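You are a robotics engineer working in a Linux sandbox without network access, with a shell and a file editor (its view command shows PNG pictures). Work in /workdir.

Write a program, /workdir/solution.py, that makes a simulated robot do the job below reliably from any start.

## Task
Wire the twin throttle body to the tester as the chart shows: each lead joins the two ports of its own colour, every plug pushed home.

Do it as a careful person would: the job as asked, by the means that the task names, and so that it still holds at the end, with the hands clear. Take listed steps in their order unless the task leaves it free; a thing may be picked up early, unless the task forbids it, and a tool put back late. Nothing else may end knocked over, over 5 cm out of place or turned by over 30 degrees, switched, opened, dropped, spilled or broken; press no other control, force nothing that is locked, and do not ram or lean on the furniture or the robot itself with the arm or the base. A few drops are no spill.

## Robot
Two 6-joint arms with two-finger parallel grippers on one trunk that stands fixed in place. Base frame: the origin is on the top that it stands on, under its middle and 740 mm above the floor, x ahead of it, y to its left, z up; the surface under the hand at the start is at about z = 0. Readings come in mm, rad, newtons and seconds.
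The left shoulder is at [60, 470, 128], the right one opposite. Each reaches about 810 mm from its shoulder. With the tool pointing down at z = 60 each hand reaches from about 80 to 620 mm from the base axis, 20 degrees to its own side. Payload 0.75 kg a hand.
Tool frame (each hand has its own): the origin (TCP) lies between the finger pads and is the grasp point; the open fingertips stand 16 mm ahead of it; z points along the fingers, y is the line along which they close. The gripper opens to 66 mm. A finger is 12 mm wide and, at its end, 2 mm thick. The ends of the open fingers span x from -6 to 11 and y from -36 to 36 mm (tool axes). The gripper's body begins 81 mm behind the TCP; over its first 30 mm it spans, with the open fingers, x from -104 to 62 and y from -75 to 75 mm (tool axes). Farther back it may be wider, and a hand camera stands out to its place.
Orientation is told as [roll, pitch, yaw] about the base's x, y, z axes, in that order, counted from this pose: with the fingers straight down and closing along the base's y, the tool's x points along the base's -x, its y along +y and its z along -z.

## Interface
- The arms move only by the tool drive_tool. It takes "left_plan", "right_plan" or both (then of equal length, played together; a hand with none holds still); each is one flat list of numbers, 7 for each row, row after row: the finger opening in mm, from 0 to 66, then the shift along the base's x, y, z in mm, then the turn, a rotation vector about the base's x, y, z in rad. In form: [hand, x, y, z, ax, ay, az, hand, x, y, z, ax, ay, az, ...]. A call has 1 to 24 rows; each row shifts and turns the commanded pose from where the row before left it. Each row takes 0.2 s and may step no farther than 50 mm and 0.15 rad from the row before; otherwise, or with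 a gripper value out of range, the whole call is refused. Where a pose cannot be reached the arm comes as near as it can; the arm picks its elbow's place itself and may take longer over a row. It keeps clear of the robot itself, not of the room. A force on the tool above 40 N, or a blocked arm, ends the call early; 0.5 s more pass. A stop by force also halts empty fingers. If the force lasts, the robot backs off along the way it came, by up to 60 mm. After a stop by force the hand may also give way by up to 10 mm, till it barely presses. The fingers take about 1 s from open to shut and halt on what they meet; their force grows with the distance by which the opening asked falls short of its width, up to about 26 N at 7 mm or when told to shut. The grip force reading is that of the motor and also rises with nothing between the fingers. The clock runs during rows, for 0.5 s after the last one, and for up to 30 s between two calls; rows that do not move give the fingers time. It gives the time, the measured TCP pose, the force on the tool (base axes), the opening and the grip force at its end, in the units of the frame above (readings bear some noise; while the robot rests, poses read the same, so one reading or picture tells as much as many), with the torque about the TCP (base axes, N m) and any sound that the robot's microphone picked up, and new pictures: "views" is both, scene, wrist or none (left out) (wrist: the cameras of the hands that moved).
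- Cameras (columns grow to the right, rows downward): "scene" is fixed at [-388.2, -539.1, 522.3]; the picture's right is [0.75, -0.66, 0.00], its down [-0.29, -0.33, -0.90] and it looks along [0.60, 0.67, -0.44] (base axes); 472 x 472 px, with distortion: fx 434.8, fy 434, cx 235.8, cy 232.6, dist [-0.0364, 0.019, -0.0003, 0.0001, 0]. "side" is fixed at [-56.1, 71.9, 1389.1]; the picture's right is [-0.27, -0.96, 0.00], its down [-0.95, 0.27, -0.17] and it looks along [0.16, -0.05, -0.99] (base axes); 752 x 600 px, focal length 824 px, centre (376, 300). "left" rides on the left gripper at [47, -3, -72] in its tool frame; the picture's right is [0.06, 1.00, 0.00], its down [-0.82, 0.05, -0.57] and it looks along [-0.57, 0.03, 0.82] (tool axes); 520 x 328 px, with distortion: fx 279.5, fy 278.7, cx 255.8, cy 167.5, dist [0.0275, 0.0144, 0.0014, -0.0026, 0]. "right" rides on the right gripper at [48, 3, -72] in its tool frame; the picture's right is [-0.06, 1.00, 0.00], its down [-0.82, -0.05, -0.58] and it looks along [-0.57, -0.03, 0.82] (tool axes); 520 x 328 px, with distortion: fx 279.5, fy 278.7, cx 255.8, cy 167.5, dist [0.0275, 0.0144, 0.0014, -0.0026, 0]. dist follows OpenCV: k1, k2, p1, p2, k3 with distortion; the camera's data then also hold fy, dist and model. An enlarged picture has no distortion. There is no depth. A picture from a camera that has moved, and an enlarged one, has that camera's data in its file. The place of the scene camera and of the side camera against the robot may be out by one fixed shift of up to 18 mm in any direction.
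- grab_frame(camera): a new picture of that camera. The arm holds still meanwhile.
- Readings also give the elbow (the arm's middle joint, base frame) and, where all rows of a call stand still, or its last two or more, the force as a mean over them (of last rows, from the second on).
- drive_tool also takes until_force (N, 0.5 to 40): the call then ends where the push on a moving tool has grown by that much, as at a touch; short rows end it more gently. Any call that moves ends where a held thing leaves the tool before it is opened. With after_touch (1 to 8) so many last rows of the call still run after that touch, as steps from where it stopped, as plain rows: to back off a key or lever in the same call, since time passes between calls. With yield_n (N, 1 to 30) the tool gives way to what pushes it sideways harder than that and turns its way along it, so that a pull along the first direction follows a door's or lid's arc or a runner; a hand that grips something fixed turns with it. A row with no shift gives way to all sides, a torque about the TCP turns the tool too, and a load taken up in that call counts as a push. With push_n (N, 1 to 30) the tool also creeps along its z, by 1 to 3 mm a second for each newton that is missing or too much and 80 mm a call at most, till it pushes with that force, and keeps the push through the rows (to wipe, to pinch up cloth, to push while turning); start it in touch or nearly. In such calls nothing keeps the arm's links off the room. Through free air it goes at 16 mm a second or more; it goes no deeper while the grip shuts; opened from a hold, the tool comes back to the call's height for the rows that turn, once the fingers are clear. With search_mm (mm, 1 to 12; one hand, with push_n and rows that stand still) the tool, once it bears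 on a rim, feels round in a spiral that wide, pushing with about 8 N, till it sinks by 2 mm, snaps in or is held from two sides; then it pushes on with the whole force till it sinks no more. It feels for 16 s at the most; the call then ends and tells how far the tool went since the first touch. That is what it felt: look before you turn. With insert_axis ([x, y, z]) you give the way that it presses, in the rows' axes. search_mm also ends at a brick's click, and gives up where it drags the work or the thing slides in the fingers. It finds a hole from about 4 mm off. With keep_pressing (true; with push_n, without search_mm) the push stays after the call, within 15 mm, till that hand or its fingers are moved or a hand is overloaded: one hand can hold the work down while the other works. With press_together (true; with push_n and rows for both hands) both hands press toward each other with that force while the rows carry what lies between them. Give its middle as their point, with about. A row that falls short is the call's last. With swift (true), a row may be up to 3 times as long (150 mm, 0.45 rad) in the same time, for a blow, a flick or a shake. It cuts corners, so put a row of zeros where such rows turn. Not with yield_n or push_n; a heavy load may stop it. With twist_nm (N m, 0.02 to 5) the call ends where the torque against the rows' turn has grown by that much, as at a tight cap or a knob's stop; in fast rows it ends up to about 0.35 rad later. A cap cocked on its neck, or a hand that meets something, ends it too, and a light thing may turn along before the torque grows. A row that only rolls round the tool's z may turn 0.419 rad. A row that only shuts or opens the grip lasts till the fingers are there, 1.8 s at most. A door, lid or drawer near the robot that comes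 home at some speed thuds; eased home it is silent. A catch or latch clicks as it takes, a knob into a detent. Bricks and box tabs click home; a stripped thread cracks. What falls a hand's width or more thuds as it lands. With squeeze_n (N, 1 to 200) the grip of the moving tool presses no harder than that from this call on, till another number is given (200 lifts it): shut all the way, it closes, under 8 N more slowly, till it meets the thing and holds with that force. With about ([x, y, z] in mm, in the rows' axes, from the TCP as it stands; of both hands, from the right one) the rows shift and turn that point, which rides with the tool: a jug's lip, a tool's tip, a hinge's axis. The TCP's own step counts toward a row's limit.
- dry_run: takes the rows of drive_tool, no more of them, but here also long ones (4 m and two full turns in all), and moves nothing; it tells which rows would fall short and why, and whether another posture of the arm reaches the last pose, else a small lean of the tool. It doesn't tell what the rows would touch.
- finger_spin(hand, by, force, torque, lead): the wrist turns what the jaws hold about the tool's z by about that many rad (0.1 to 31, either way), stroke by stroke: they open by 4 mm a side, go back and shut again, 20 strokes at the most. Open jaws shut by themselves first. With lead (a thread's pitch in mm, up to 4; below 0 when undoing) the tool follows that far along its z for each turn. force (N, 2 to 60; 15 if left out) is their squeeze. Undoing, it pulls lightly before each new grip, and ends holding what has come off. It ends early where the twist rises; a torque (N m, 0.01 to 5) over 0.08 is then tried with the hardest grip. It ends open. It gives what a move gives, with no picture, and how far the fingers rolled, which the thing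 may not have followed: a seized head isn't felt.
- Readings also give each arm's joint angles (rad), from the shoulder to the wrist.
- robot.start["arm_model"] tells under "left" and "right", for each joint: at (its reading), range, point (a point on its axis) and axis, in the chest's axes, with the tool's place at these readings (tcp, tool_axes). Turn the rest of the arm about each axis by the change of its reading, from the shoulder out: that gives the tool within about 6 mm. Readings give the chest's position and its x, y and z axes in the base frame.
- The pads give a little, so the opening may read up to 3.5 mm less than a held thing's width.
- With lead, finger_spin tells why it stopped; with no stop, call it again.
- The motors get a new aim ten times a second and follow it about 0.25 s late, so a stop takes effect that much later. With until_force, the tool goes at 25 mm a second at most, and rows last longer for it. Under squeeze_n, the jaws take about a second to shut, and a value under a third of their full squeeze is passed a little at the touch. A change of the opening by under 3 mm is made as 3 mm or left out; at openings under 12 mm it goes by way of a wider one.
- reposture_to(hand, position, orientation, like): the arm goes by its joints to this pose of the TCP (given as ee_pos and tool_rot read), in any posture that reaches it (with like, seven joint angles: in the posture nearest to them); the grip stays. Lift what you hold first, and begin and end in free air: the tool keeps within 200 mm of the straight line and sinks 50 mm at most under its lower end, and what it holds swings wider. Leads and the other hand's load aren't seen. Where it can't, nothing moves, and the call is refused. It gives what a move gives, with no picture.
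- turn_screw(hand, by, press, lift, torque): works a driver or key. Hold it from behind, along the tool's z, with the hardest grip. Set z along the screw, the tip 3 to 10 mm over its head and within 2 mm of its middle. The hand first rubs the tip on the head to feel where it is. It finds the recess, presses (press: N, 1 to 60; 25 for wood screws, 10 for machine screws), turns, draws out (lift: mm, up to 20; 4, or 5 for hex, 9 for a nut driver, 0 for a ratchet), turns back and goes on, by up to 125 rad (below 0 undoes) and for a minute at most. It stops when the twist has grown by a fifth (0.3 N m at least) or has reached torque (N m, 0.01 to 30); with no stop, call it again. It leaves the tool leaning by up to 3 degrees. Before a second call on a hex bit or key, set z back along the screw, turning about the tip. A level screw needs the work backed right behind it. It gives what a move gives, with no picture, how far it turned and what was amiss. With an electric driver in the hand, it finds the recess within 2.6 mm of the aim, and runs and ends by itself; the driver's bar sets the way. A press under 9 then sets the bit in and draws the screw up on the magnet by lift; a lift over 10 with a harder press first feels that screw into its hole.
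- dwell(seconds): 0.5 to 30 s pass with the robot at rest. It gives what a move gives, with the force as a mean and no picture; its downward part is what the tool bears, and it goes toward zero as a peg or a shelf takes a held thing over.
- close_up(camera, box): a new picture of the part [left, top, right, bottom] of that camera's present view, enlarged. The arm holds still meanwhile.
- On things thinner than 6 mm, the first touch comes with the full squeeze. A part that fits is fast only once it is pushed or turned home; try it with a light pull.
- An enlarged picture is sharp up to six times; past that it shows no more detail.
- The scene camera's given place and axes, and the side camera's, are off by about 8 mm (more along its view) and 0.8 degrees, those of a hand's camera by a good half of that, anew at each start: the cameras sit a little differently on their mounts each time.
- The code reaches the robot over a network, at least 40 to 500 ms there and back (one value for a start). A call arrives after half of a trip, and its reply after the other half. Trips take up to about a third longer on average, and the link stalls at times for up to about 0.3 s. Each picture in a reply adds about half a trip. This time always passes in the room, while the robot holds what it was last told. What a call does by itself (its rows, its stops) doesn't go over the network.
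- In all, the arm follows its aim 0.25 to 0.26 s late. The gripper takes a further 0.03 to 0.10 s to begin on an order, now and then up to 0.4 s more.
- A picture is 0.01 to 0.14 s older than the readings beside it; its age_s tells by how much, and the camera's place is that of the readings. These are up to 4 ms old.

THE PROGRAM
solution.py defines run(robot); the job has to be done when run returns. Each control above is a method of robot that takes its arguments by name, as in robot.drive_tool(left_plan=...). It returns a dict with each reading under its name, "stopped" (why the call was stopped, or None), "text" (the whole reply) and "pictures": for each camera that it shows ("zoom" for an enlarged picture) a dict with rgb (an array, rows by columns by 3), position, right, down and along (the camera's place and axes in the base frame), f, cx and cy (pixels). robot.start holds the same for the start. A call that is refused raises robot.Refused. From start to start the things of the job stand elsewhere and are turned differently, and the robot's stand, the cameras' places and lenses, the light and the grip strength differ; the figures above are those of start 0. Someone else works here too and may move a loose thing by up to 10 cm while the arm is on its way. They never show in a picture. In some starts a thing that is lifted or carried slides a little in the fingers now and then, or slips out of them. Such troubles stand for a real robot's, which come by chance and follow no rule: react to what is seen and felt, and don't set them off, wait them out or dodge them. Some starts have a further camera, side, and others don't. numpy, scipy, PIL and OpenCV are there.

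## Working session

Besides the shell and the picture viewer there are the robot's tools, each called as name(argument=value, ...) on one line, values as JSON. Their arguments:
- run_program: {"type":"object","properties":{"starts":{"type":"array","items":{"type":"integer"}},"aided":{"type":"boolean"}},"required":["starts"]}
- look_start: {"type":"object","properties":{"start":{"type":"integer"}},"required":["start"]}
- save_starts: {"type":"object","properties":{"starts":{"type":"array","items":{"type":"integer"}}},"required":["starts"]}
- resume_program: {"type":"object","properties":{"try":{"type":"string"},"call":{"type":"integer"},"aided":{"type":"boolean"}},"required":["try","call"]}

Start 0 reads:
time: 0.0
left_ee_pos: [336.3, 108.6, 248.9]
left_tool_rot: [0.019, 0.014, -0.003]
left_ft_force: [0.1, 1.0, -0.1]
left_ft_torque: [-0.02, -0.07, 0.02]
left_finger_gap: 66.0
left_finger_force: 0.1
left_joint angles: [0.918, 0.38, 0.0, 0.974, 0.0, 1.81, 0.913]
left_elbow: [161.0, 337.9, 383.9]
right_ee_pos: [335.2, -106.7, 249.1]
right_tool_rot: [-0.017, 0.014, 0.009]
right_ft_force: [0.1, 0.0, -1.4]
right_ft_torque: [0.03, -0.02, -0.01]
right_finger_gap: 66.0
right_finger_force: 0.0
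right_joint angles: [0.923, 0.382, 0.0, 0.972, 0.0, 1.81, 0.913]
right_elbow: [161.0, -337.1, 384.0]
chest position: [0.1, 0.2, 128.2]
chest axes: [[1.0, 0.0004, 0.0], [-0.0004, 1.0, 0.0], [0.0, 0.0, 1.0]]
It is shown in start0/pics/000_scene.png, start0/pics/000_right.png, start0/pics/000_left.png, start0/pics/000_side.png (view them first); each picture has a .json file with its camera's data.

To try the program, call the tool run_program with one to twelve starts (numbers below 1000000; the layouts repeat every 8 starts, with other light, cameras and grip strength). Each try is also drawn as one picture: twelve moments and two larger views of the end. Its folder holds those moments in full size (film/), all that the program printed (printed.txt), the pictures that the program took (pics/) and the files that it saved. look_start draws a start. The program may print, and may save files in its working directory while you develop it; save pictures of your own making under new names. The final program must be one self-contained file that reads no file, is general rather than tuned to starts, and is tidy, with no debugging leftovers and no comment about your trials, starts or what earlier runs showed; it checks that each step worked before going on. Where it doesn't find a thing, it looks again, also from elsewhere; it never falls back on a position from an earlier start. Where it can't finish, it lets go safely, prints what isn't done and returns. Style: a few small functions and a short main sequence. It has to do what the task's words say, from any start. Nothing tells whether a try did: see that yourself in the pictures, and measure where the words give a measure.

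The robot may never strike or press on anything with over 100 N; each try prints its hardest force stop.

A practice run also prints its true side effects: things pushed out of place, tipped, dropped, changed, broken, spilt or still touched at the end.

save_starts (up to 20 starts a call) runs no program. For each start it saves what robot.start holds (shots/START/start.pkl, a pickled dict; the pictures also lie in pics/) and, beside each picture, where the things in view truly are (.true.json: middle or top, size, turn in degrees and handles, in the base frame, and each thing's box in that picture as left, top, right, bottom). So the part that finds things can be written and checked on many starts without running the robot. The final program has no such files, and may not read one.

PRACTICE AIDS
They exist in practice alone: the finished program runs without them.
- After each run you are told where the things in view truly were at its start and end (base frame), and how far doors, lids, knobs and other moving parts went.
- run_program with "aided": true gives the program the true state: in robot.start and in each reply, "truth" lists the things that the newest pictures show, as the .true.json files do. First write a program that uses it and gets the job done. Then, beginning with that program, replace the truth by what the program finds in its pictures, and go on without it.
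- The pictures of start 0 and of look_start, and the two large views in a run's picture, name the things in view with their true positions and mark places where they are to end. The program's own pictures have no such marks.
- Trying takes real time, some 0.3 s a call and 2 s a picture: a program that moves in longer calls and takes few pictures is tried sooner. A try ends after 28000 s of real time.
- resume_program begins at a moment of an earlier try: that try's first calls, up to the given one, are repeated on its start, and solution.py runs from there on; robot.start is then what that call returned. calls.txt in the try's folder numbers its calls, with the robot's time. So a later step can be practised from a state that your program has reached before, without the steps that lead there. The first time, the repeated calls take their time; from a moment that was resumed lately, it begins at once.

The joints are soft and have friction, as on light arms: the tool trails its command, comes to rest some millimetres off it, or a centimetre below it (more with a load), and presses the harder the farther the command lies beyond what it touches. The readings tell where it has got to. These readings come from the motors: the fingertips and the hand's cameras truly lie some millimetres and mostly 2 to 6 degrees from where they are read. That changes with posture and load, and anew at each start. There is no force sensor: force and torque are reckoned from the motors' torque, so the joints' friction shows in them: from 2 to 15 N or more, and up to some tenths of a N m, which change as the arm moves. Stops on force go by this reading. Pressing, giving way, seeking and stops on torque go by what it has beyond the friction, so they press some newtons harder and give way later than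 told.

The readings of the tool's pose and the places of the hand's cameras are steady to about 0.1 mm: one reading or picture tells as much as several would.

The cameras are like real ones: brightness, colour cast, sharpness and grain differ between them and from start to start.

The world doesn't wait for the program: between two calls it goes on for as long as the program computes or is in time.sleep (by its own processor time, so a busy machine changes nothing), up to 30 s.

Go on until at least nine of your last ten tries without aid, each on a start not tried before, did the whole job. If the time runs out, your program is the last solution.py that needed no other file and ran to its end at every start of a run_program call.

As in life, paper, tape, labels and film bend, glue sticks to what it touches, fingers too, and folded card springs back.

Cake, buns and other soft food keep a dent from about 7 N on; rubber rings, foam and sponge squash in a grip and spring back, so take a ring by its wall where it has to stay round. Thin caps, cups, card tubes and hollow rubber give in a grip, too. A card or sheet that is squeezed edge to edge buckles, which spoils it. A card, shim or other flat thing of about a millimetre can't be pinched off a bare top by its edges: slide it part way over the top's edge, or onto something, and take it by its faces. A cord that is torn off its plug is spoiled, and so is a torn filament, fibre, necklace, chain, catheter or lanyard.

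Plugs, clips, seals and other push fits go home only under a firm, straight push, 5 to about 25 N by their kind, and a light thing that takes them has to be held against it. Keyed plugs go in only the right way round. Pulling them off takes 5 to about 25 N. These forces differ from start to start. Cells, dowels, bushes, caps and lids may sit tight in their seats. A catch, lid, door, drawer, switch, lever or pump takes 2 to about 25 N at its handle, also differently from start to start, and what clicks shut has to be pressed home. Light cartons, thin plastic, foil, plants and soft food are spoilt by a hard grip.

```bash
cd /workdir; ls -laR . | head -50; for f in start0/pics/*.json; do echo $f; cat $f; echo; done; nproc; python3 -c "import cv2, scipy, numpy; print(cv2.__version__, scipy.__version__, numpy.__version__)"
```

```text
.:
total 16
drwxr-xr-x  4 agent agent 4096 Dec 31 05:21 .
drwxr-xr-x 22 root  root  4096 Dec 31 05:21 ..
drwxr-xr-x  2 agent agent 4096 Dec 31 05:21 pics
drwxr-xr-x  3 agent agent 4096 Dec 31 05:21 start0

./pics:
total 8
drwxr-xr-x 2 agent agent 4096 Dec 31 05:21 .
drwxr-xr-x 4 agent agent 4096 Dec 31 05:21 ..

./start0:
total 12
drwxr-xr-x 3 agent agent 4096 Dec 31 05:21 .
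drwxr-xr-x 4 agent agent 4096 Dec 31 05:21 ..
drwxr-xr-x 2 agent agent 4096 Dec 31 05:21 pics

./start0/pics:
total 1428
drwxr-xr-x 2 agent agent   4096 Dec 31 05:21 .
drwxr-xr-x 3 agent agent   4096 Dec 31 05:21 ..
-rw-r--r-- 1 agent agent    273 Jan  1  1970 000_left.json
-rw-r--r-- 1 agent agent 209548 Jan  1  1970 000_left.png
-rw-r--r-- 1 agent agent    275 Jan  1  1970 000_right.json
-rw-r--r-- 1 agent agent 210941 Jan  1  1970 000_right.png
-rw-r--r-- 1 agent agent    274 Jan  1  1970 000_scene.json
-rw-r--r-- 1 agent agent 397389 Jan  1  1970 000_scene.png
-rw-r--r-- 1 agent agent    193 Jan  1  1970 000_side.json
-rw-r--r-- 1 agent agent 608691 Jan  1  1970 000_side.png
start0/pics/000_left.json
{"position": [288.9, 105.3, 322.2], "right": [-0.0558, 0.9982, 0.0206], "down": [0.8253, 0.0345, 0.5636], "along": [0.5619, 0.0485, -0.8258], "f": 279.5, "cx": 255.8, "cy": 167.5, "fy": 278.7, "dist": [0.0275, 0.0144, 0.0014, -0.0026, 0], "model": "radial", "age_s": 0.068}
start0/pics/000_right.json
{"position": [289.0, -103.6, 320.9], "right": [0.0509, 0.9985, -0.0172], "down": [0.8248, -0.0322, 0.5646], "along": [0.5632, -0.043, -0.8252], "f": 279.5, "cx": 255.8, "cy": 167.5, "fy": 278.7, "dist": [0.0275, 0.0144, 0.0014, -0.0026, 0], "model": "radial", "age_s": 0.068}
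start0/pics/000_scene.json
{"position": [-388.2, -539.1, 522.3], "right": [0.7488, -0.6628, 0.0], "down": [-0.289, -0.3266, -0.8999], "along": [0.5964, 0.6739, -0.4361], "f": 434.8, "cx": 235.8, "cy": 232.6, "fy": 434.0, "dist": [-0.0364, 0.019, -0.0003, 0.0001, 0], "model": "radial", "age_s": 0.073}
start0/pics/000_side.json
{"position": [-56.1, 71.9, 1389.1], "right": [-0.2732, -0.962, 0.0], "down": [-0.9485, 0.2693, -0.167], "along": [0.1606, -0.0456, -0.986], "f": 824.2, "cx": 376.0, "cy": 300.0, "age_s": 0.076}
2
4.12.0 1.16.1 2.3.5
```

View /workdir/start0/pics/000_scene.png

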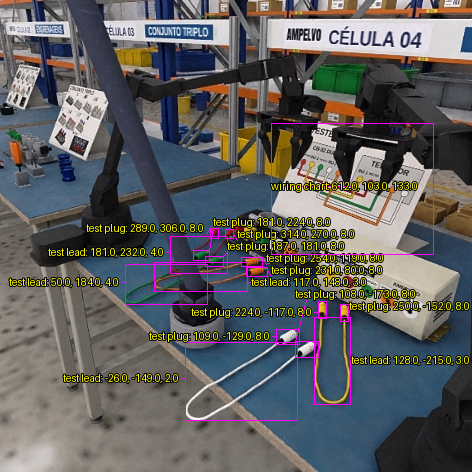

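View /workdir/start0/pics/000_right.png

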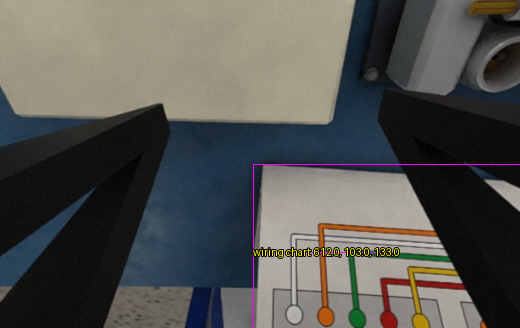

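View /workdir/start0/pics/000_left.png

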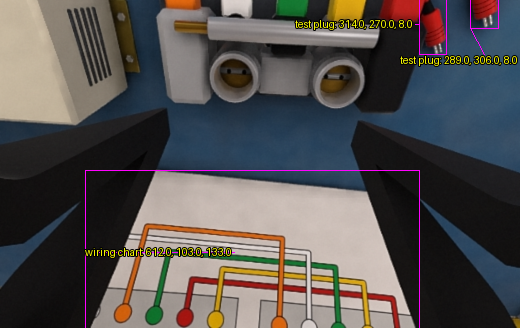

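View /workdir/start0/pics/000_side.png

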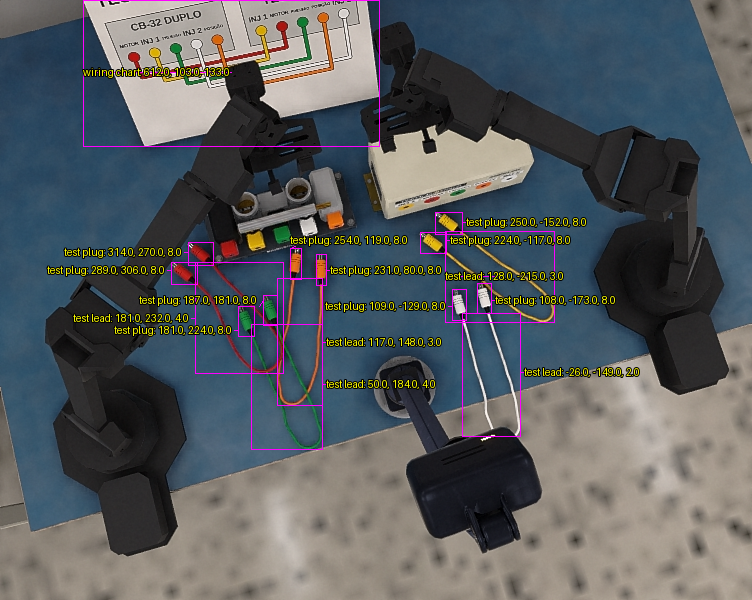

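save_starts(starts=[0,1,2,3,4,5,6,7,8,9,10,11,12,13,14,15])

```text
shots/0: start.pkl, pics/000_scene.true.json, pics/000_right.true.json, pics/000_left.true.json, pics/000_side.true.json
shots/1: start.pkl, pics/000_scene.true.json, pics/000_right.true.json, pics/000_left.true.json, pics/000_side.true.json
shots/2: start.pkl, pics/000_scene.true.json, pics/000_right.true.json, pics/000_left.true.json, pics/000_side.true.json
shots/3: start.pkl, pics/000_scene.true.json, pics/000_right.true.json, pics/000_left.true.json, pics/000_side.true.json
shots/4: start.pkl, pics/000_scene.true.json, pics/000_right.true.json, pics/000_left.true.json, pics/000_side.true.json
shots/5: start.pkl, pics/000_scene.true.json, pics/000_right.true.json, pics/000_left.true.json, pics/000_side.true.json
shots/6: start.pkl, pics/000_scene.true.json, pics/000_right.true.json, pics/000_left.true.json, pics/000_side.true.json
shots/7: start.pkl, pics/000_scene.true.json, pics/000_right.true.json, pics/000_left.true.json, pics/000_side.true.json
shots/8: start.pkl, pics/000_scene.true.json, pics/000_right.true.json, pics/000_left.true.json, pics/000_side.true.json
shots/9: start.pkl, pics/000_scene.true.json, pics/000_right.true.json, pics/000_left.true.json, pics/000_side.true.json
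shots/10: start.pkl, pics/000_scene.true.json, pics/000_right.true.json, pics/000_left.true.json, pics/000_side.true.json
shots/11: start.pkl, pics/000_scene.true.json, pics/000_right.true.json, pics/000_left.true.json, pics/000_side.true.json
shots/12: start.pkl, pics/000_scene.true.json, pics/000_right.true.json, pics/000_left.true.json, pics/000_side.true.json
shots/13: start.pkl, pics/000_scene.true.json, pics/000_right.true.json, pics/000_left.true.json, pics/000_side.true.json
shots/14: start.pkl, pics/000_scene.true.json, pics/000_right.true.json, pics/000_left.true.json, pics/000_side.true.json
shots/15: start.pkl, pics/000_scene.true.json, pics/000_right.true.json, pics/000_left.true.json, pics/000_side.true.json
```

```bash
cd /workdir; ls shots/0/pics; cat shots/0/pics/000_side.true.json; echo; cat shots/0/pics/000_scene.true.json; python3 -c "
import pickle
d=pickle.load(open('shots/0/start.pkl','rb'))
for k,v in d.items():
    if k=='pictures':
        for c,p in v.items(): print(c,{a:(b.shape if a=='rgb' else b) for a,b in p.items()})
    else: print(k,repr(v))
"
python3 -c "
import cv2,numpy as np
for g in range(2):
  ims=[cv2.imread(f'shots/{i}/pics/000_side.png') for i in range(g*4,g*4+4)]
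  print([i.shape for i in ims])
  cv2.imwrite(f'pics/m{g}.png',np.vstack([np.hstack(ims[:2]),np.hstack(ims[2:])]))
"
```

```text
000_left.json
000_left.png
000_left.true.json
000_right.json
000_right.png
000_right.true.json
000_scene.json
000_scene.png
000_scene.true.json
000_side.json
000_side.png
000_side.true.json
{"time_s": 0.0, "things": [{"name": "test lead", "centre": [181.0, 232.0, 4.0], "corners": [[92.0, 222.0, 5.0], [110.0, 181.0, 6.0], [294.0, 257.0, 8.0], [269.0, 292.0, 8.0]], "top_z": 8.0, "box": [195, 262, 283, 373]}, {"name": "test plug", "centre": [289.0, 306.0, 8.0], "size": [16.0, 16.0, 53.0], "yaw": -55.0, "tilt": 90, "foot_top_z": [0.0, 16.0], "box": [171, 262, 197, 284]}, {"name": "test plug", "centre": [314.0, 270.0, 8.0], "size": [16.0, 16.0, 53.0], "yaw": -56.0, "tilt": 90, "foot_top_z": [0.0, 16.0], "box": [188, 242, 213, 265]}, {"name": "test lead", "centre": [128.0, -215.0, 3.0], "corners": [[43.0, -261.0, 2.0], [63.0, -282.0, 2.0], [230.0, -167.0, 8.0], [204.0, -131.0, 8.0]], "top_z": 8.0, "box": [445, 231, 554, 322]}, {"name": "test plug", "centre": [224.0, -117.0, 8.0], "size": [16.0, 16.0, 53.0], "yaw": -54.0, "tilt": 90, "foot_top_z": [0.0, 16.0], "box": [420, 232, 446, 253]}, {"name": "test plug", "centre": [250.0, -152.0, 8.0], "size": [16.0, 16.0, 53.0], "yaw": -54.0, "tilt": 90, "foot_top_z": [0.0, 16.0], "box": [435, 212, 462, 234]}, {"name": "test lead", "centre": [50.0, 184.0, 4.0], "corners": [[-47.0, 187.0, 2.0], [-44.0, 157.0, 3.0], [163.0, 178.0, 9.0], [156.0, 221.0, 8.0]], "top_z": 9.0, "box": [251, 324, 322, 449]}, {"name": "test plug", "centre": [181.0, 224.0, 8.0], "size": [16.0, 16.0, 53.0], "yaw": -82.0, "tilt": 90, "foot_top_z": [-1.0, 17.0], "box": [238, 306, 254, 336]}, {"name": "test plug", "centre": [187.0, 181.0, 8.0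], "size": [16.0, 16.0, 53.0], "yaw": -84.0, "tilt": 89, "foot_top_z": [-1.0, 18.0], "box": [263, 295, 277, 325]}, {"name": "test lead", "centre": [-26.0, -149.0, 2.0], "corners": [[-123.0, -160.0, -3.0], [84.0, -172.0, 8.0], [85.0, -128.0, 8.0], [-120.0, -130.0, -6.0]], "top_z": 8.0, "box": [462, 313, 520, 436]}, {"name": "test plug", "centre": [109.0, -129.0, 8.0], "size": [16.0, 16.0, 53.0], "yaw": -91.0, "tilt": 90, "foot_top_z": [-2.0, 18.0], "box": [452, 289, 466, 320]}, {"name": "test plug", "centre": [108.0, -173.0, 8.0], "size": [16.0, 16.0, 53.0], "yaw": -91.0, "tilt": 90, "foot_top_z": [-2.0, 18.0], "box": [477, 283, 491, 313]}, {"name": "test lead", "centre": [117.0, 148.0, 3.0], "corners": [[26.0, 172.0, 2.0], [208.0, 86.0, 8.0], [231.0, 128.0, 8.0], [36.0, 199.0, 2.0]], "top_z": 8.0, "box": [277, 278, 322, 405]}, {"name": "test plug", "centre": [254.0, 119.0, 8.0], "size": [16.0, 16.0, 53.0], "yaw": -112.0, "tilt": 90, "foot_top_z": [0.0, 16.0], "box": [290, 248, 301, 279]}, {"name": "test plug", "centre": [231.0, 80.0, 8.0], "size": [16.0, 16.0, 53.0], "yaw": -105.0, "tilt": 90, "foot_top_z": [0.0, 16.0], "box": [316, 254, 326, 285]}, {"name": "wiring chart", "centre": [612.0, 103.0, 133.0], "size": [420.0, 193.0, 265.0], "yaw": -93.0, "tilt": 0, "foot_top_z": [0.0, 265.0], "box": [83, 0, 379, 146]}]}
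{"time_s": 0.0, "things": [{"name": "test lead", "centre": [181.0, 232.0, 4.0], "corners": [[92.0, 222.0, 5.0], [110.0, 181.0, 6.0], [294.0, 257.0, 8.0], [269.0, 292.0, 8.0]], "top_z": 8.0, "box": [170, 236, 227, 273]}, {"name": "test plug", "centre": [289.0, 306.0, 8.0], "size": [16.0, 16.0, 53.0], "yaw": -55.0, "tilt": 90, "foot_top_z": [0.0, 16.0], "box": [210, 228, 218, 238]}, {"name": "test plug", "centre": [314.0, 270.0, 8.0], "size": [16.0, 16.0, 53.0], "yaw": -56.0, "tilt": 90, "foot_top_z": [0.0, 16.0], "box": [225, 229, 233, 238]}, {"name": "test lead", "centre": [128.0, -215.0, 3.0], "corners": [[43.0, -261.0, 2.0], [63.0, -282.0, 2.0], [230.0, -167.0, 8.0], [204.0, -131.0, 8.0]], "top_z": 8.0, "box": [314, 317, 350, 404]}, {"name": "test plug", "centre": [224.0, -117.0, 8.0], "size": [16.0, 16.0, 53.0], "yaw": -54.0, "tilt": 90, "foot_top_z": [0.0, 16.0], "box": [318, 301, 326, 318]}, {"name": "test plug", "centre": [250.0, -152.0, 8.0], "size": [16.0, 16.0, 53.0], "yaw": -54.0, "tilt": 90, "foot_top_z": [0.0, 16.0], "box": [340, 304, 348, 321]}, {"name": "test lead", "centre": [50.0, 184.0, 4.0], "corners": [[-47.0, 187.0, 2.0], [-44.0, 157.0, 3.0], [163.0, 178.0, 9.0], [156.0, 221.0, 8.0]], "top_z": 9.0, "box": [125, 264, 207, 304]}, {"name": "test plug", "centre": [181.0, 224.0, 8.0], "size": [16.0, 16.0, 53.0], "yaw": -82.0, "tilt": 90, "foot_top_z": [-1.0, 17.0], "box": [193, 250, 209, 260]}, {"name": "test plug", "centre": [187.0, 181.0, 8.0], "size": [16.0, 16.0, 53.0], "yaw": -84.0, "tilt": 89, "foot_top_z": [-1.0, 18.0], "box": [205, 256, 223, 266]}, {"name": "test lead", "centre": [-26.0, -149.0, 2.0], "corners": [[-123.0, -160.0, -3.0], [84.0, -172.0, 8.0], [85.0, -128.0, 8.0], [-120.0, -130.0, -6.0]], "top_z": 8.0, "box": [185, 342, 297, 420]}, {"name":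 "test plug", "centre": [109.0, -129.0, 8.0], "size": [16.0, 16.0, 53.0], "yaw": -91.0, "tilt": 90, "foot_top_z": [-2.0, 18.0], "box": [276, 329, 299, 344]}, {"name": "test plug", "centre": [108.0, -173.0, 8.0], "size": [16.0, 16.0, 53.0], "yaw": -91.0, "tilt": 90, "foot_top_z": [-2.0, 18.0], "box": [295, 341, 318, 357]}, {"name": "test lead", "centre": [117.0, 148.0, 3.0], "corners": [[26.0, 172.0, 2.0], [208.0, 86.0, 8.0], [231.0, 128.0, 8.0], [36.0, 199.0, 2.0]], "top_z": 8.0, "box": [154, 262, 247, 291]}, {"name": "test plug", "centre": [254.0, 119.0, 8.0], "size": [16.0, 16.0, 53.0], "yaw": -112.0, "tilt": 90, "foot_top_z": [0.0, 16.0], "box": [241, 257, 262, 266]}, {"name": "test plug", "centre": [231.0, 80.0, 8.0], "size": [16.0, 16.0, 53.0], "yaw": -105.0, "tilt": 90, "foot_top_z": [0.0, 16.0], "box": [246, 267, 267, 276]}, {"name": "wiring chart", "centre": [612.0, 103.0, 133.0], "size": [420.0, 193.0, 265.0], "yaw": -93.0, "tilt": 0, "foot_top_z": [0.0, 265.0], "box": [271, 123, 433, 254]}]}stopped None
text 'time: 0.0\nleft_ee_pos: [336.3, 108.6, 248.9]\nleft_tool_rot: [0.019, 0.014, -0.003]\nleft_ft_force: [0.1, 1.0, -0.1]\nleft_ft_torque: [-0.02, -0.07, 0.02]\nleft_finger_gap: 66.0\nleft_finger_force: 0.1\nleft_joint angles: [0.918, 0.38, 0.0, 0.974, 0.0, 1.81, 0.913]\nleft_elbow: [161.0, 337.9, 383.9]\nright_ee_pos: [335.2, -106.7, 249.1]\nright_tool_rot: [-0.017, 0.014, 0.009]\nright_ft_force: [0.1, 0.0, -1.4]\nright_ft_torque: [0.03, -0.02, -0.01]\nright_finger_gap: 66.0\nright_finger_force: 0.0\nright_joint angles: [0.923, 0.382, 0.0, 0.972, 0.0, 1.81, 0.913]\nright_elbow: [161.0, -337.1, 384.0]\nchest position: [0.1, 0.2, 128.2]\nchest axes: [[1.0, 0.0004, 0.0], [-0.0004, 1.0, 0.0], [0.0, 0.0, 1.0]]'
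time 0.0
left_ee_pos [336.3, 108.6, 248.9]
left_tool_rot [0.019, 0.014, -0.003]
left_ft_force [0.1, 1.0, -0.1]
left_ft_torque [-0.02, -0.07, 0.02]
left_finger_gap 66.0
left_finger_force 0.1
left_joint angles [0.918, 0.38, 0.0, 0.974, 0.0, 1.81, 0.913]
left_elbow [161.0, 337.9, 383.9]
right_ee_pos [335.2, -106.7, 249.1]
right_tool_rot [-0.017, 0.014, 0.009]
right_ft_force [0.1, 0.0, -1.4]
right_ft_torque [0.03, -0.02, -0.01]
right_finger_gap 66.0
right_finger_force 0.0
right_joint angles [0.923, 0.382, 0.0, 0.972, 0.0, 1.81, 0.913]
right_elbow [161.0, -337.1, 384.0]
chest position [0.1, 0.2, 128.2]
chest axes [[1.0, 0.0004, 0.0], [-0.0004, 1.0, 0.0], [0.0, 0.0, 1.0]]
scene {'position': array([-388.2, -539.1,  522.3]), 'right': array([ 0.7488, -0.6628,  0.    ]), 'down': array([-0.289 , -0.3266, -0.8999]), 'along': array([ 0.5964,  0.6739, -0.4361]), 'f': 434.8, 'cx': 235.8, 'cy': 232.6, 'fy': 434.0, 'dist': array([-0.0364,  0.019 , -0.0003,  0.0001,  0.    ]), 'model': 'radial', 'age_s': 0.073, 'rgb': (472, 472, 3)}
right {'position': array([ 289. , -103.6,  320.9]), 'right': array([ 0.0509,  0.9985, -0.0172]), 'down': array([ 0.8248, -0.0322,  0.5646]), 'along': array([ 0.5632, -0.043 , -0.8252]), 'f': 279.5, 'cx': 255.8, 'cy': 167.5, 'fy': 278.7, 'dist': array([ 0.0275,  0.0144,  0.0014, -0.0026,  0.    ]), 'model': 'radial', 'age_s': 0.068, 'rgb': (328, 520, 3)}
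left {'position': array([288.9, 105.3, 322.2]), 'right': array([-0.0558,  0.9982,  0.0206]), 'down': array([0.8253, 0.0345, 0.5636]), 'along': array([ 0.5619,  0.0485, -0.8258]), 'f': 279.5, 'cx': 255.8, 'cy': 167.5, 'fy': 278.7, 'dist': array([ 0.0275,  0.0144,  0.0014, -0.0026,  0.    ]), 'model': 'radial', 'age_s': 0.068, 'rgb': (328, 520, 3)}
side {'position': array([ -56.1,   71.9, 1389.1]), 'right': array([-0.2732, -0.962 ,  0.    ]), 'down': array([-0.9485,  0.2693, -0.167 ]), 'along': array([ 0.1606, -0.0456, -0.986 ]), 'f': 824.2, 'cx': 376.0, 'cy': 300.0, 'age_s': 0.076, 'rgb': (600, 752, 3)}
arm_model {'left': {'at': [0.91822, 0.38048, 0.0, 0.97442, 0.00035, 1.8106, 0.91333], 'range': [[-3.05433, 3.05433], [-1.81514, 1.22173], [0.0, 0.0], [0.03491, 3.10669], [-3.05433, 3.05433], [-1.8326, 2.19911], [-3.05433, 3.05433]], 'point': [[60.0, 470.0, -48.0], [60.0, 470.0, 0.0], [60.0, 470.0, 0.0], [161.2, 337.6, 256.5], [279.9, 182.4, 299.3], [339.2, 104.8, 320.7], [337.6, 106.7, 216.0]], 'axis': [[0.0, 0.0, -1.0], [0.7945, 0.6073, 0.0], [0.0, 0.0, 0.0], [0.7945, 0.6073, 0.0], [-0.5932, 0.776, -0.2142], [0.7945, 0.6072, -0.0004], [0.0149, -0.0188, 0.9997]], 'slides': [False, False, False, False, False, False, False], 'tcp': [336.3, 108.5, 121.1], 'tool_axes': [[-0.9999, 0.004, 0.0142], [0.0043, 0.9998, 0.0187], [-0.0141, 0.0188, -0.9997]]}, 'right': {'at': [0.92241, 0.3824, 0.0, 0.97145, 0.00035, 1.81008, 0.91333], 'range': [[-3.05433, 3.05433], [-1.81514, 1.22173], [0.0, 0.0], [0.03491, 3.10669], [-3.05433, 3.05433], [-1.8326, 2.19911], [-3.05433, 3.05433]], 'point': [[60.0, -470.0, -48.0], [60.0, -470.0, 0.0], [60.0, -470.0, 0.0], [161.0, -336.7, 256.1], [278.9, -181.0, 299.2], [337.9, -103.2, 320.7], [336.5, -105.0, 216.0]], 'axis': [[0.0, 0.0, 1.0], [-0.7971, 0.6039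, 0.0], [0.0, 0.0, 0.0], [-0.7971, 0.6039, 0.0], [0.5897, 0.7784, 0.2152], [-0.7971, 0.6038, 0.0004], [-0.0138, -0.0176, -0.9998]], 'slides': [False, False, False, False, False, False, False], 'tcp': [335.2, -106.7, 121.0], 'tool_axes': [[-0.9999, -0.0083, 0.0131], [-0.0085, 0.9998, -0.0175], [-0.013, -0.0176, -0.9998]]}}
[(600, 752, 3), (600, 752, 3), (600, 752, 3), (600, 752, 3)]
[(600, 752, 3), (600, 752, 3), (600, 752, 3), (600, 752, 3)]
```

View /workdir/pics/m0.png

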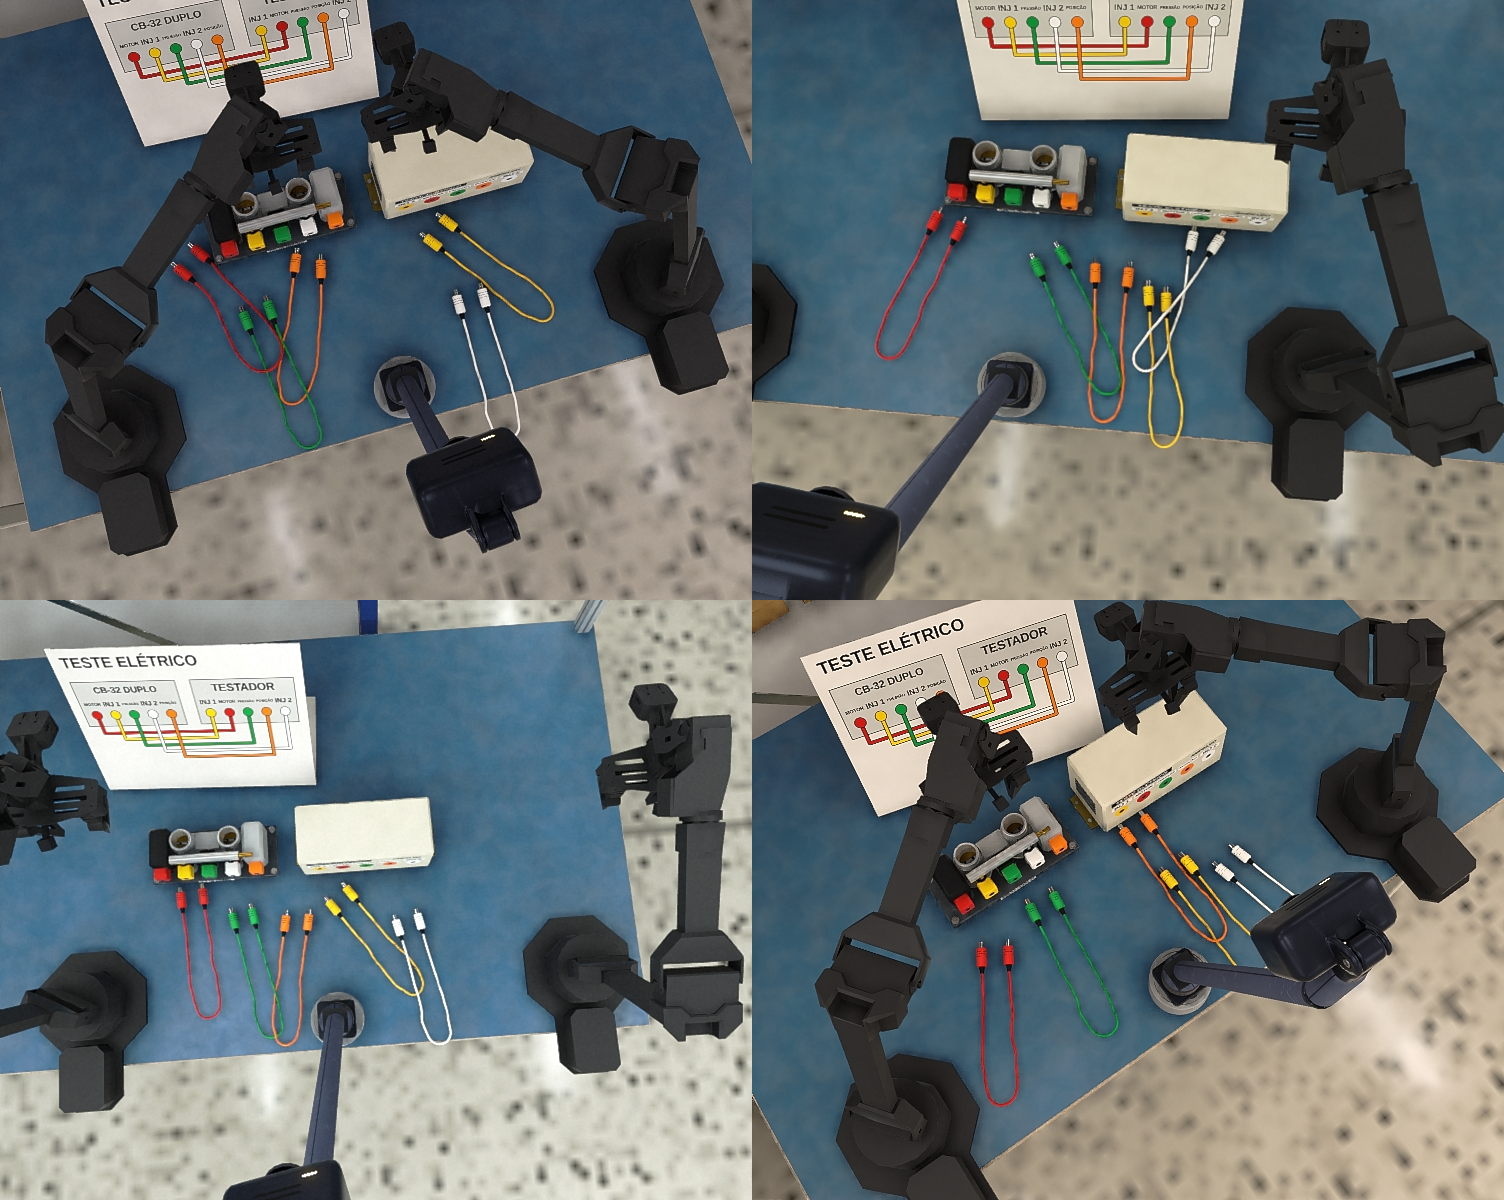

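View /workdir/pics/m1.png

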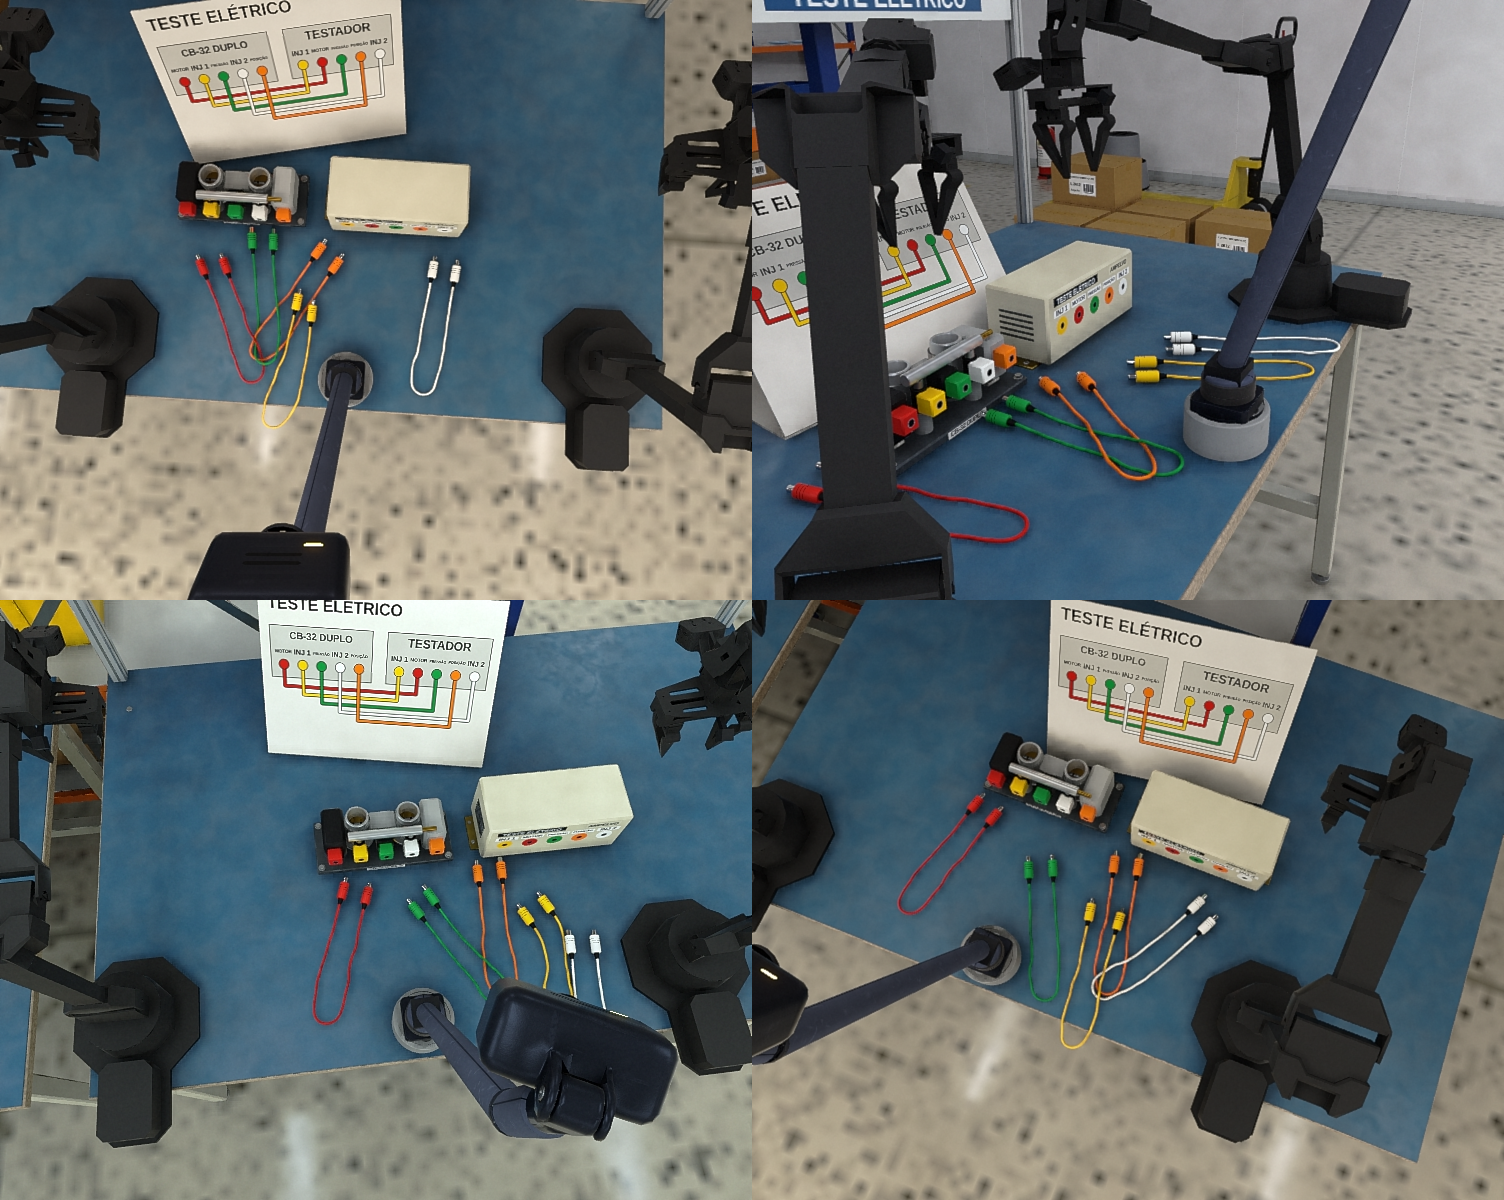

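```bash
cd /workdir; python3 -c "
import cv2,numpy as np,pickle
ims=[cv2.imread(f'shots/{i}/pics/000_scene.png') for i in range(12)]
print([i.shape for i in ims])
cv2.imwrite('pics/m0.png',np.vstack([np.hstack(ims[k*4:k*4+4]) for k in range(3)]))
ims=[cv2.resize(cv2.imread(f'shots/{i}/pics/000_side.png'),(470,375)) for i in range(8,16)]
cv2.imwrite('pics/m1.png',np.vstack([np.hstack(ims[k*4:k*4+4]) for k in range(2)]))
for i in range(16):
  d=pickle.load(open(f'shots/{i}/start.pkl','rb'))
  print(i,d['left_ee_pos'],d['left_tool_rot'],d['right_ee_pos'],d['right_tool_rot'],d['chest position'],d['arm_model']['left']['point'][1],[(c,p['position'].round().tolist(),p['f'],p['rgb'].shape[:2]) for c,p in d['pictures'].items() if c!='right'])
"
```

```text
[(472, 472, 3), (472, 472, 3), (472, 472, 3), (472, 472, 3), (472, 472, 3), (472, 472, 3), (472, 472, 3), (472, 472, 3), (472, 472, 3), (472, 472, 3), (472, 472, 3), (472, 472, 3)]
0 [336.3, 108.6, 248.9] [0.019, 0.014, -0.003] [335.2, -106.7, 249.1] [-0.017, 0.014, 0.009] [0.1, 0.2, 128.2] [60.0, 470.0, 0.0] [('scene', [-388.0, -539.0, 522.0], 434.8, (472, 472)), ('left', [289.0, 105.0, 322.0], 279.5, (328, 520)), ('side', [-56.0, 72.0, 1389.0], 824.2, (600, 752))]
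1 [396.0, 471.5, 274.0] [0.001, 0.017, 0.0] [306.8, -394.9, 280.8] [-0.003, 0.016, 0.0] [-0.0, -0.1, 128.0] [60.0, 470.0, 0.0] [('scene', [-317.0, 751.0, 553.0], 335.0, (472, 472)), ('left', [349.0, 468.0, 347.0], 279.5, (328, 520)), ('side', [-21.0, -181.0, 1083.0], 669.9, (600, 752))]
2 [312.8, 327.2, 350.2] [0.009, 0.017, -0.002] [300.2, -470.1, 323.8] [-0.002, 0.018, -0.003] [-0.3, 0.0, 128.1] [60.0, 470.0, 0.0] [('scene', [-385.0, -831.0, 416.0], 388.4, (472, 472)), ('left', [267.0, 323.0, 423.0], 279.5, (328, 520)), ('side', [40.0, -74.0, 1170.0], 596.4, (600, 752))]
3 [333.2, 115.9, 249.3] [0.017, 0.014, -0.005] [314.8, -159.3, 250.3] [-0.015, 0.012, 0.005] [-0.2, 0.2, 128.2] [60.0, 470.0, 0.0] [('scene', [-352.0, -618.0, 371.0], 437.2, (472, 472)), ('left', [286.0, 111.0, 323.0], 279.5, (328, 520)), ('side', [-189.0, 243.0, 1306.0], 824.2, (600, 752))]
4 [281.3, 358.1, 378.4] [0.005, 0.016, -0.002] [300.3, -469.7, 324.2] [-0.002, 0.016, -0.001] [0.0, -0.0, 128.0] [60.0, 470.0, 0.0] [('scene', [33.0, -869.0, 534.0], 448.8, (472, 472)), ('left', [235.0, 356.0, 452.0], 279.5, (328, 520)), ('side', [33.0, -64.0, 1081.0], 560.7, (600, 752))]
5 [331.2, 122.3, 249.2] [0.018, 0.014, -0.005] [269.1, -105.5, 283.7] [-0.018, 0.009, 0.009] [0.1, 0.2, 128.1] [60.0, 470.0, 0.0] [('scene', [-344.0, -592.0, 437.0], 422.6, (472, 472)), ('left', [284.0, 118.0, 322.0], 279.5, (328, 520)), ('side', [-243.0, 705.0, 462.0], 716.4, (600, 752))]
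6 [396.4, 470.3, 287.6] [0.002, 0.019, 0.004] [305.4, -402.6, 295.0] [-0.003, 0.017, 0.001] [0.0, -0.1, 128.0] [60.0, 470.0, 0.0] [('scene', [-398.0, -577.0, 547.0], 415.4, (472, 472)), ('left', [351.0, 468.0, 361.0], 279.5, (328, 520)), ('side', [-168.0, 96.0, 1038.0], 618.0, (600, 752))]
7 [299.5, 469.0, 312.2] [0.002, 0.017, 0.0] [308.5, -460.6, 317.2] [-0.002, 0.016, 0.0] [0.0, 0.1, 127.9] [60.0, 470.0, 0.0] [('scene', [194.0, 926.0, 331.0], 608.2, (472, 472)), ('left', [254.0, 465.0, 386.0], 279.5, (328, 520)), ('side', [-60.0, -261.0, 1071.0], 609.2, (600, 752))]
8 [324.0, 141.7, 249.5] [0.018, 0.014, -0.005] [320.8, -146.6, 279.3] [-0.018, 0.014, 0.005] [-0.0, 0.0, 128.1] [60.0, 470.0, 0.0] [('scene', [-303.0, 699.0, 453.0], 378.1, (472, 472)), ('left', [277.0, 138.0, 322.0], 279.5, (328, 520)), ('side', [-5.0, 148.0, 1035.0], 624.8, (600, 752))]
9 [396.5, 471.7, 296.9] [0.0, 0.019, -0.002] [354.6, -393.7, 303.8] [-0.004, 0.019, 0.002] [-0.0, 0.1, 127.8] [60.0, 470.0, 0.0] [('scene', [134.0, 940.0, 414.0], 429.2, (472, 472)), ('left', [351.0, 468.0, 370.0], 279.5, (328, 520)), ('side', [-124.0, 177.0, 1075.0], 533.0, (600, 752))]
10 [381.4, 420.2, 290.6] [0.002, 0.019, 0.0] [300.4, -470.3, 323.9] [-0.002, 0.018, -0.004] [-0.1, -0.1, 128.1] [60.0, 470.0, 0.0] [('scene', [-298.0, 1956.0, 1064.0], 608.2, (472, 472)), ('left', [334.0, 417.0, 364.0], 279.5, (328, 520)), ('side', [-124.0, 210.0, 1087.0], 519.1, (600, 752))]
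11 [313.2, 164.3, 283.0] [0.016, 0.014, -0.005] [318.7, -151.0, 250.0] [-0.016, 0.014, 0.007] [-0.0, -0.2, 127.8] [60.0, 470.0, 0.0] [('scene', [-428.0, -542.0, 380.0], 412.0, (472, 472)), ('left', [267.0, 162.0, 356.0], 279.5, (328, 520)), ('side', [152.0, -50.0, 1036.0], 577.1, (600, 752))]
12 [307.1, 456.9, 276.0] [0.0, 0.017, 0.0] [300.6, -469.5, 324.1] [-0.002, 0.016, -0.002] [-0.0, 0.0, 128.0] [60.0, 470.0, 0.0] [('scene', [-550.0, 516.0, 485.0], 434.0, (472, 472)), ('left', [260.0, 455.0, 349.0], 279.5, (328, 520)), ('side', [7.0, 1.0, 1110.0], 544.7, (600, 752))]
13 [315.3, 159.4, 249.6] [0.017, 0.016, -0.004] [332.2, -118.3, 249.3] [-0.018, 0.012, 0.009] [-0.1, -0.1, 127.9] [60.0, 470.0, 0.0] [('scene', [145.0, 829.0, 378.0], 392.4, (472, 472)), ('left', [269.0, 155.0, 322.0], 279.5, (328, 520)), ('side', [-72.0, 96.0, 991.0], 666.8, (600, 752))]
14 [300.0, 470.5, 312.9] [0.002, 0.018, 0.004] [340.0, -387.9, 318.7] [-0.003, 0.017, 0.0] [0.0, -0.1, 127.9] [60.0, 470.0, 0.0] [('scene', [-483.0, -481.0, 489.0], 406.4, (472, 472)), ('left', [253.0, 467.0, 386.0], 279.5, (328, 520)), ('side', [17.0, 85.0, 1080.0], 542.7, (600, 752))]
15 [394.7, 469.0, 245.6] [0.002, 0.021, 0.0] [359.7, -418.1, 251.9] [-0.004, 0.015, 0.0] [0.1, -0.2, 128.1] [60.0, 470.0, 0.0] [('scene', [307.0, 921.0, 422.0], 608.2, (472, 472)), ('left', [349.0, 467.0, 319.0], 279.5, (328, 520)), ('side', [-371.0, -2633.0, 861.0], 824.2, (600, 752))]
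```

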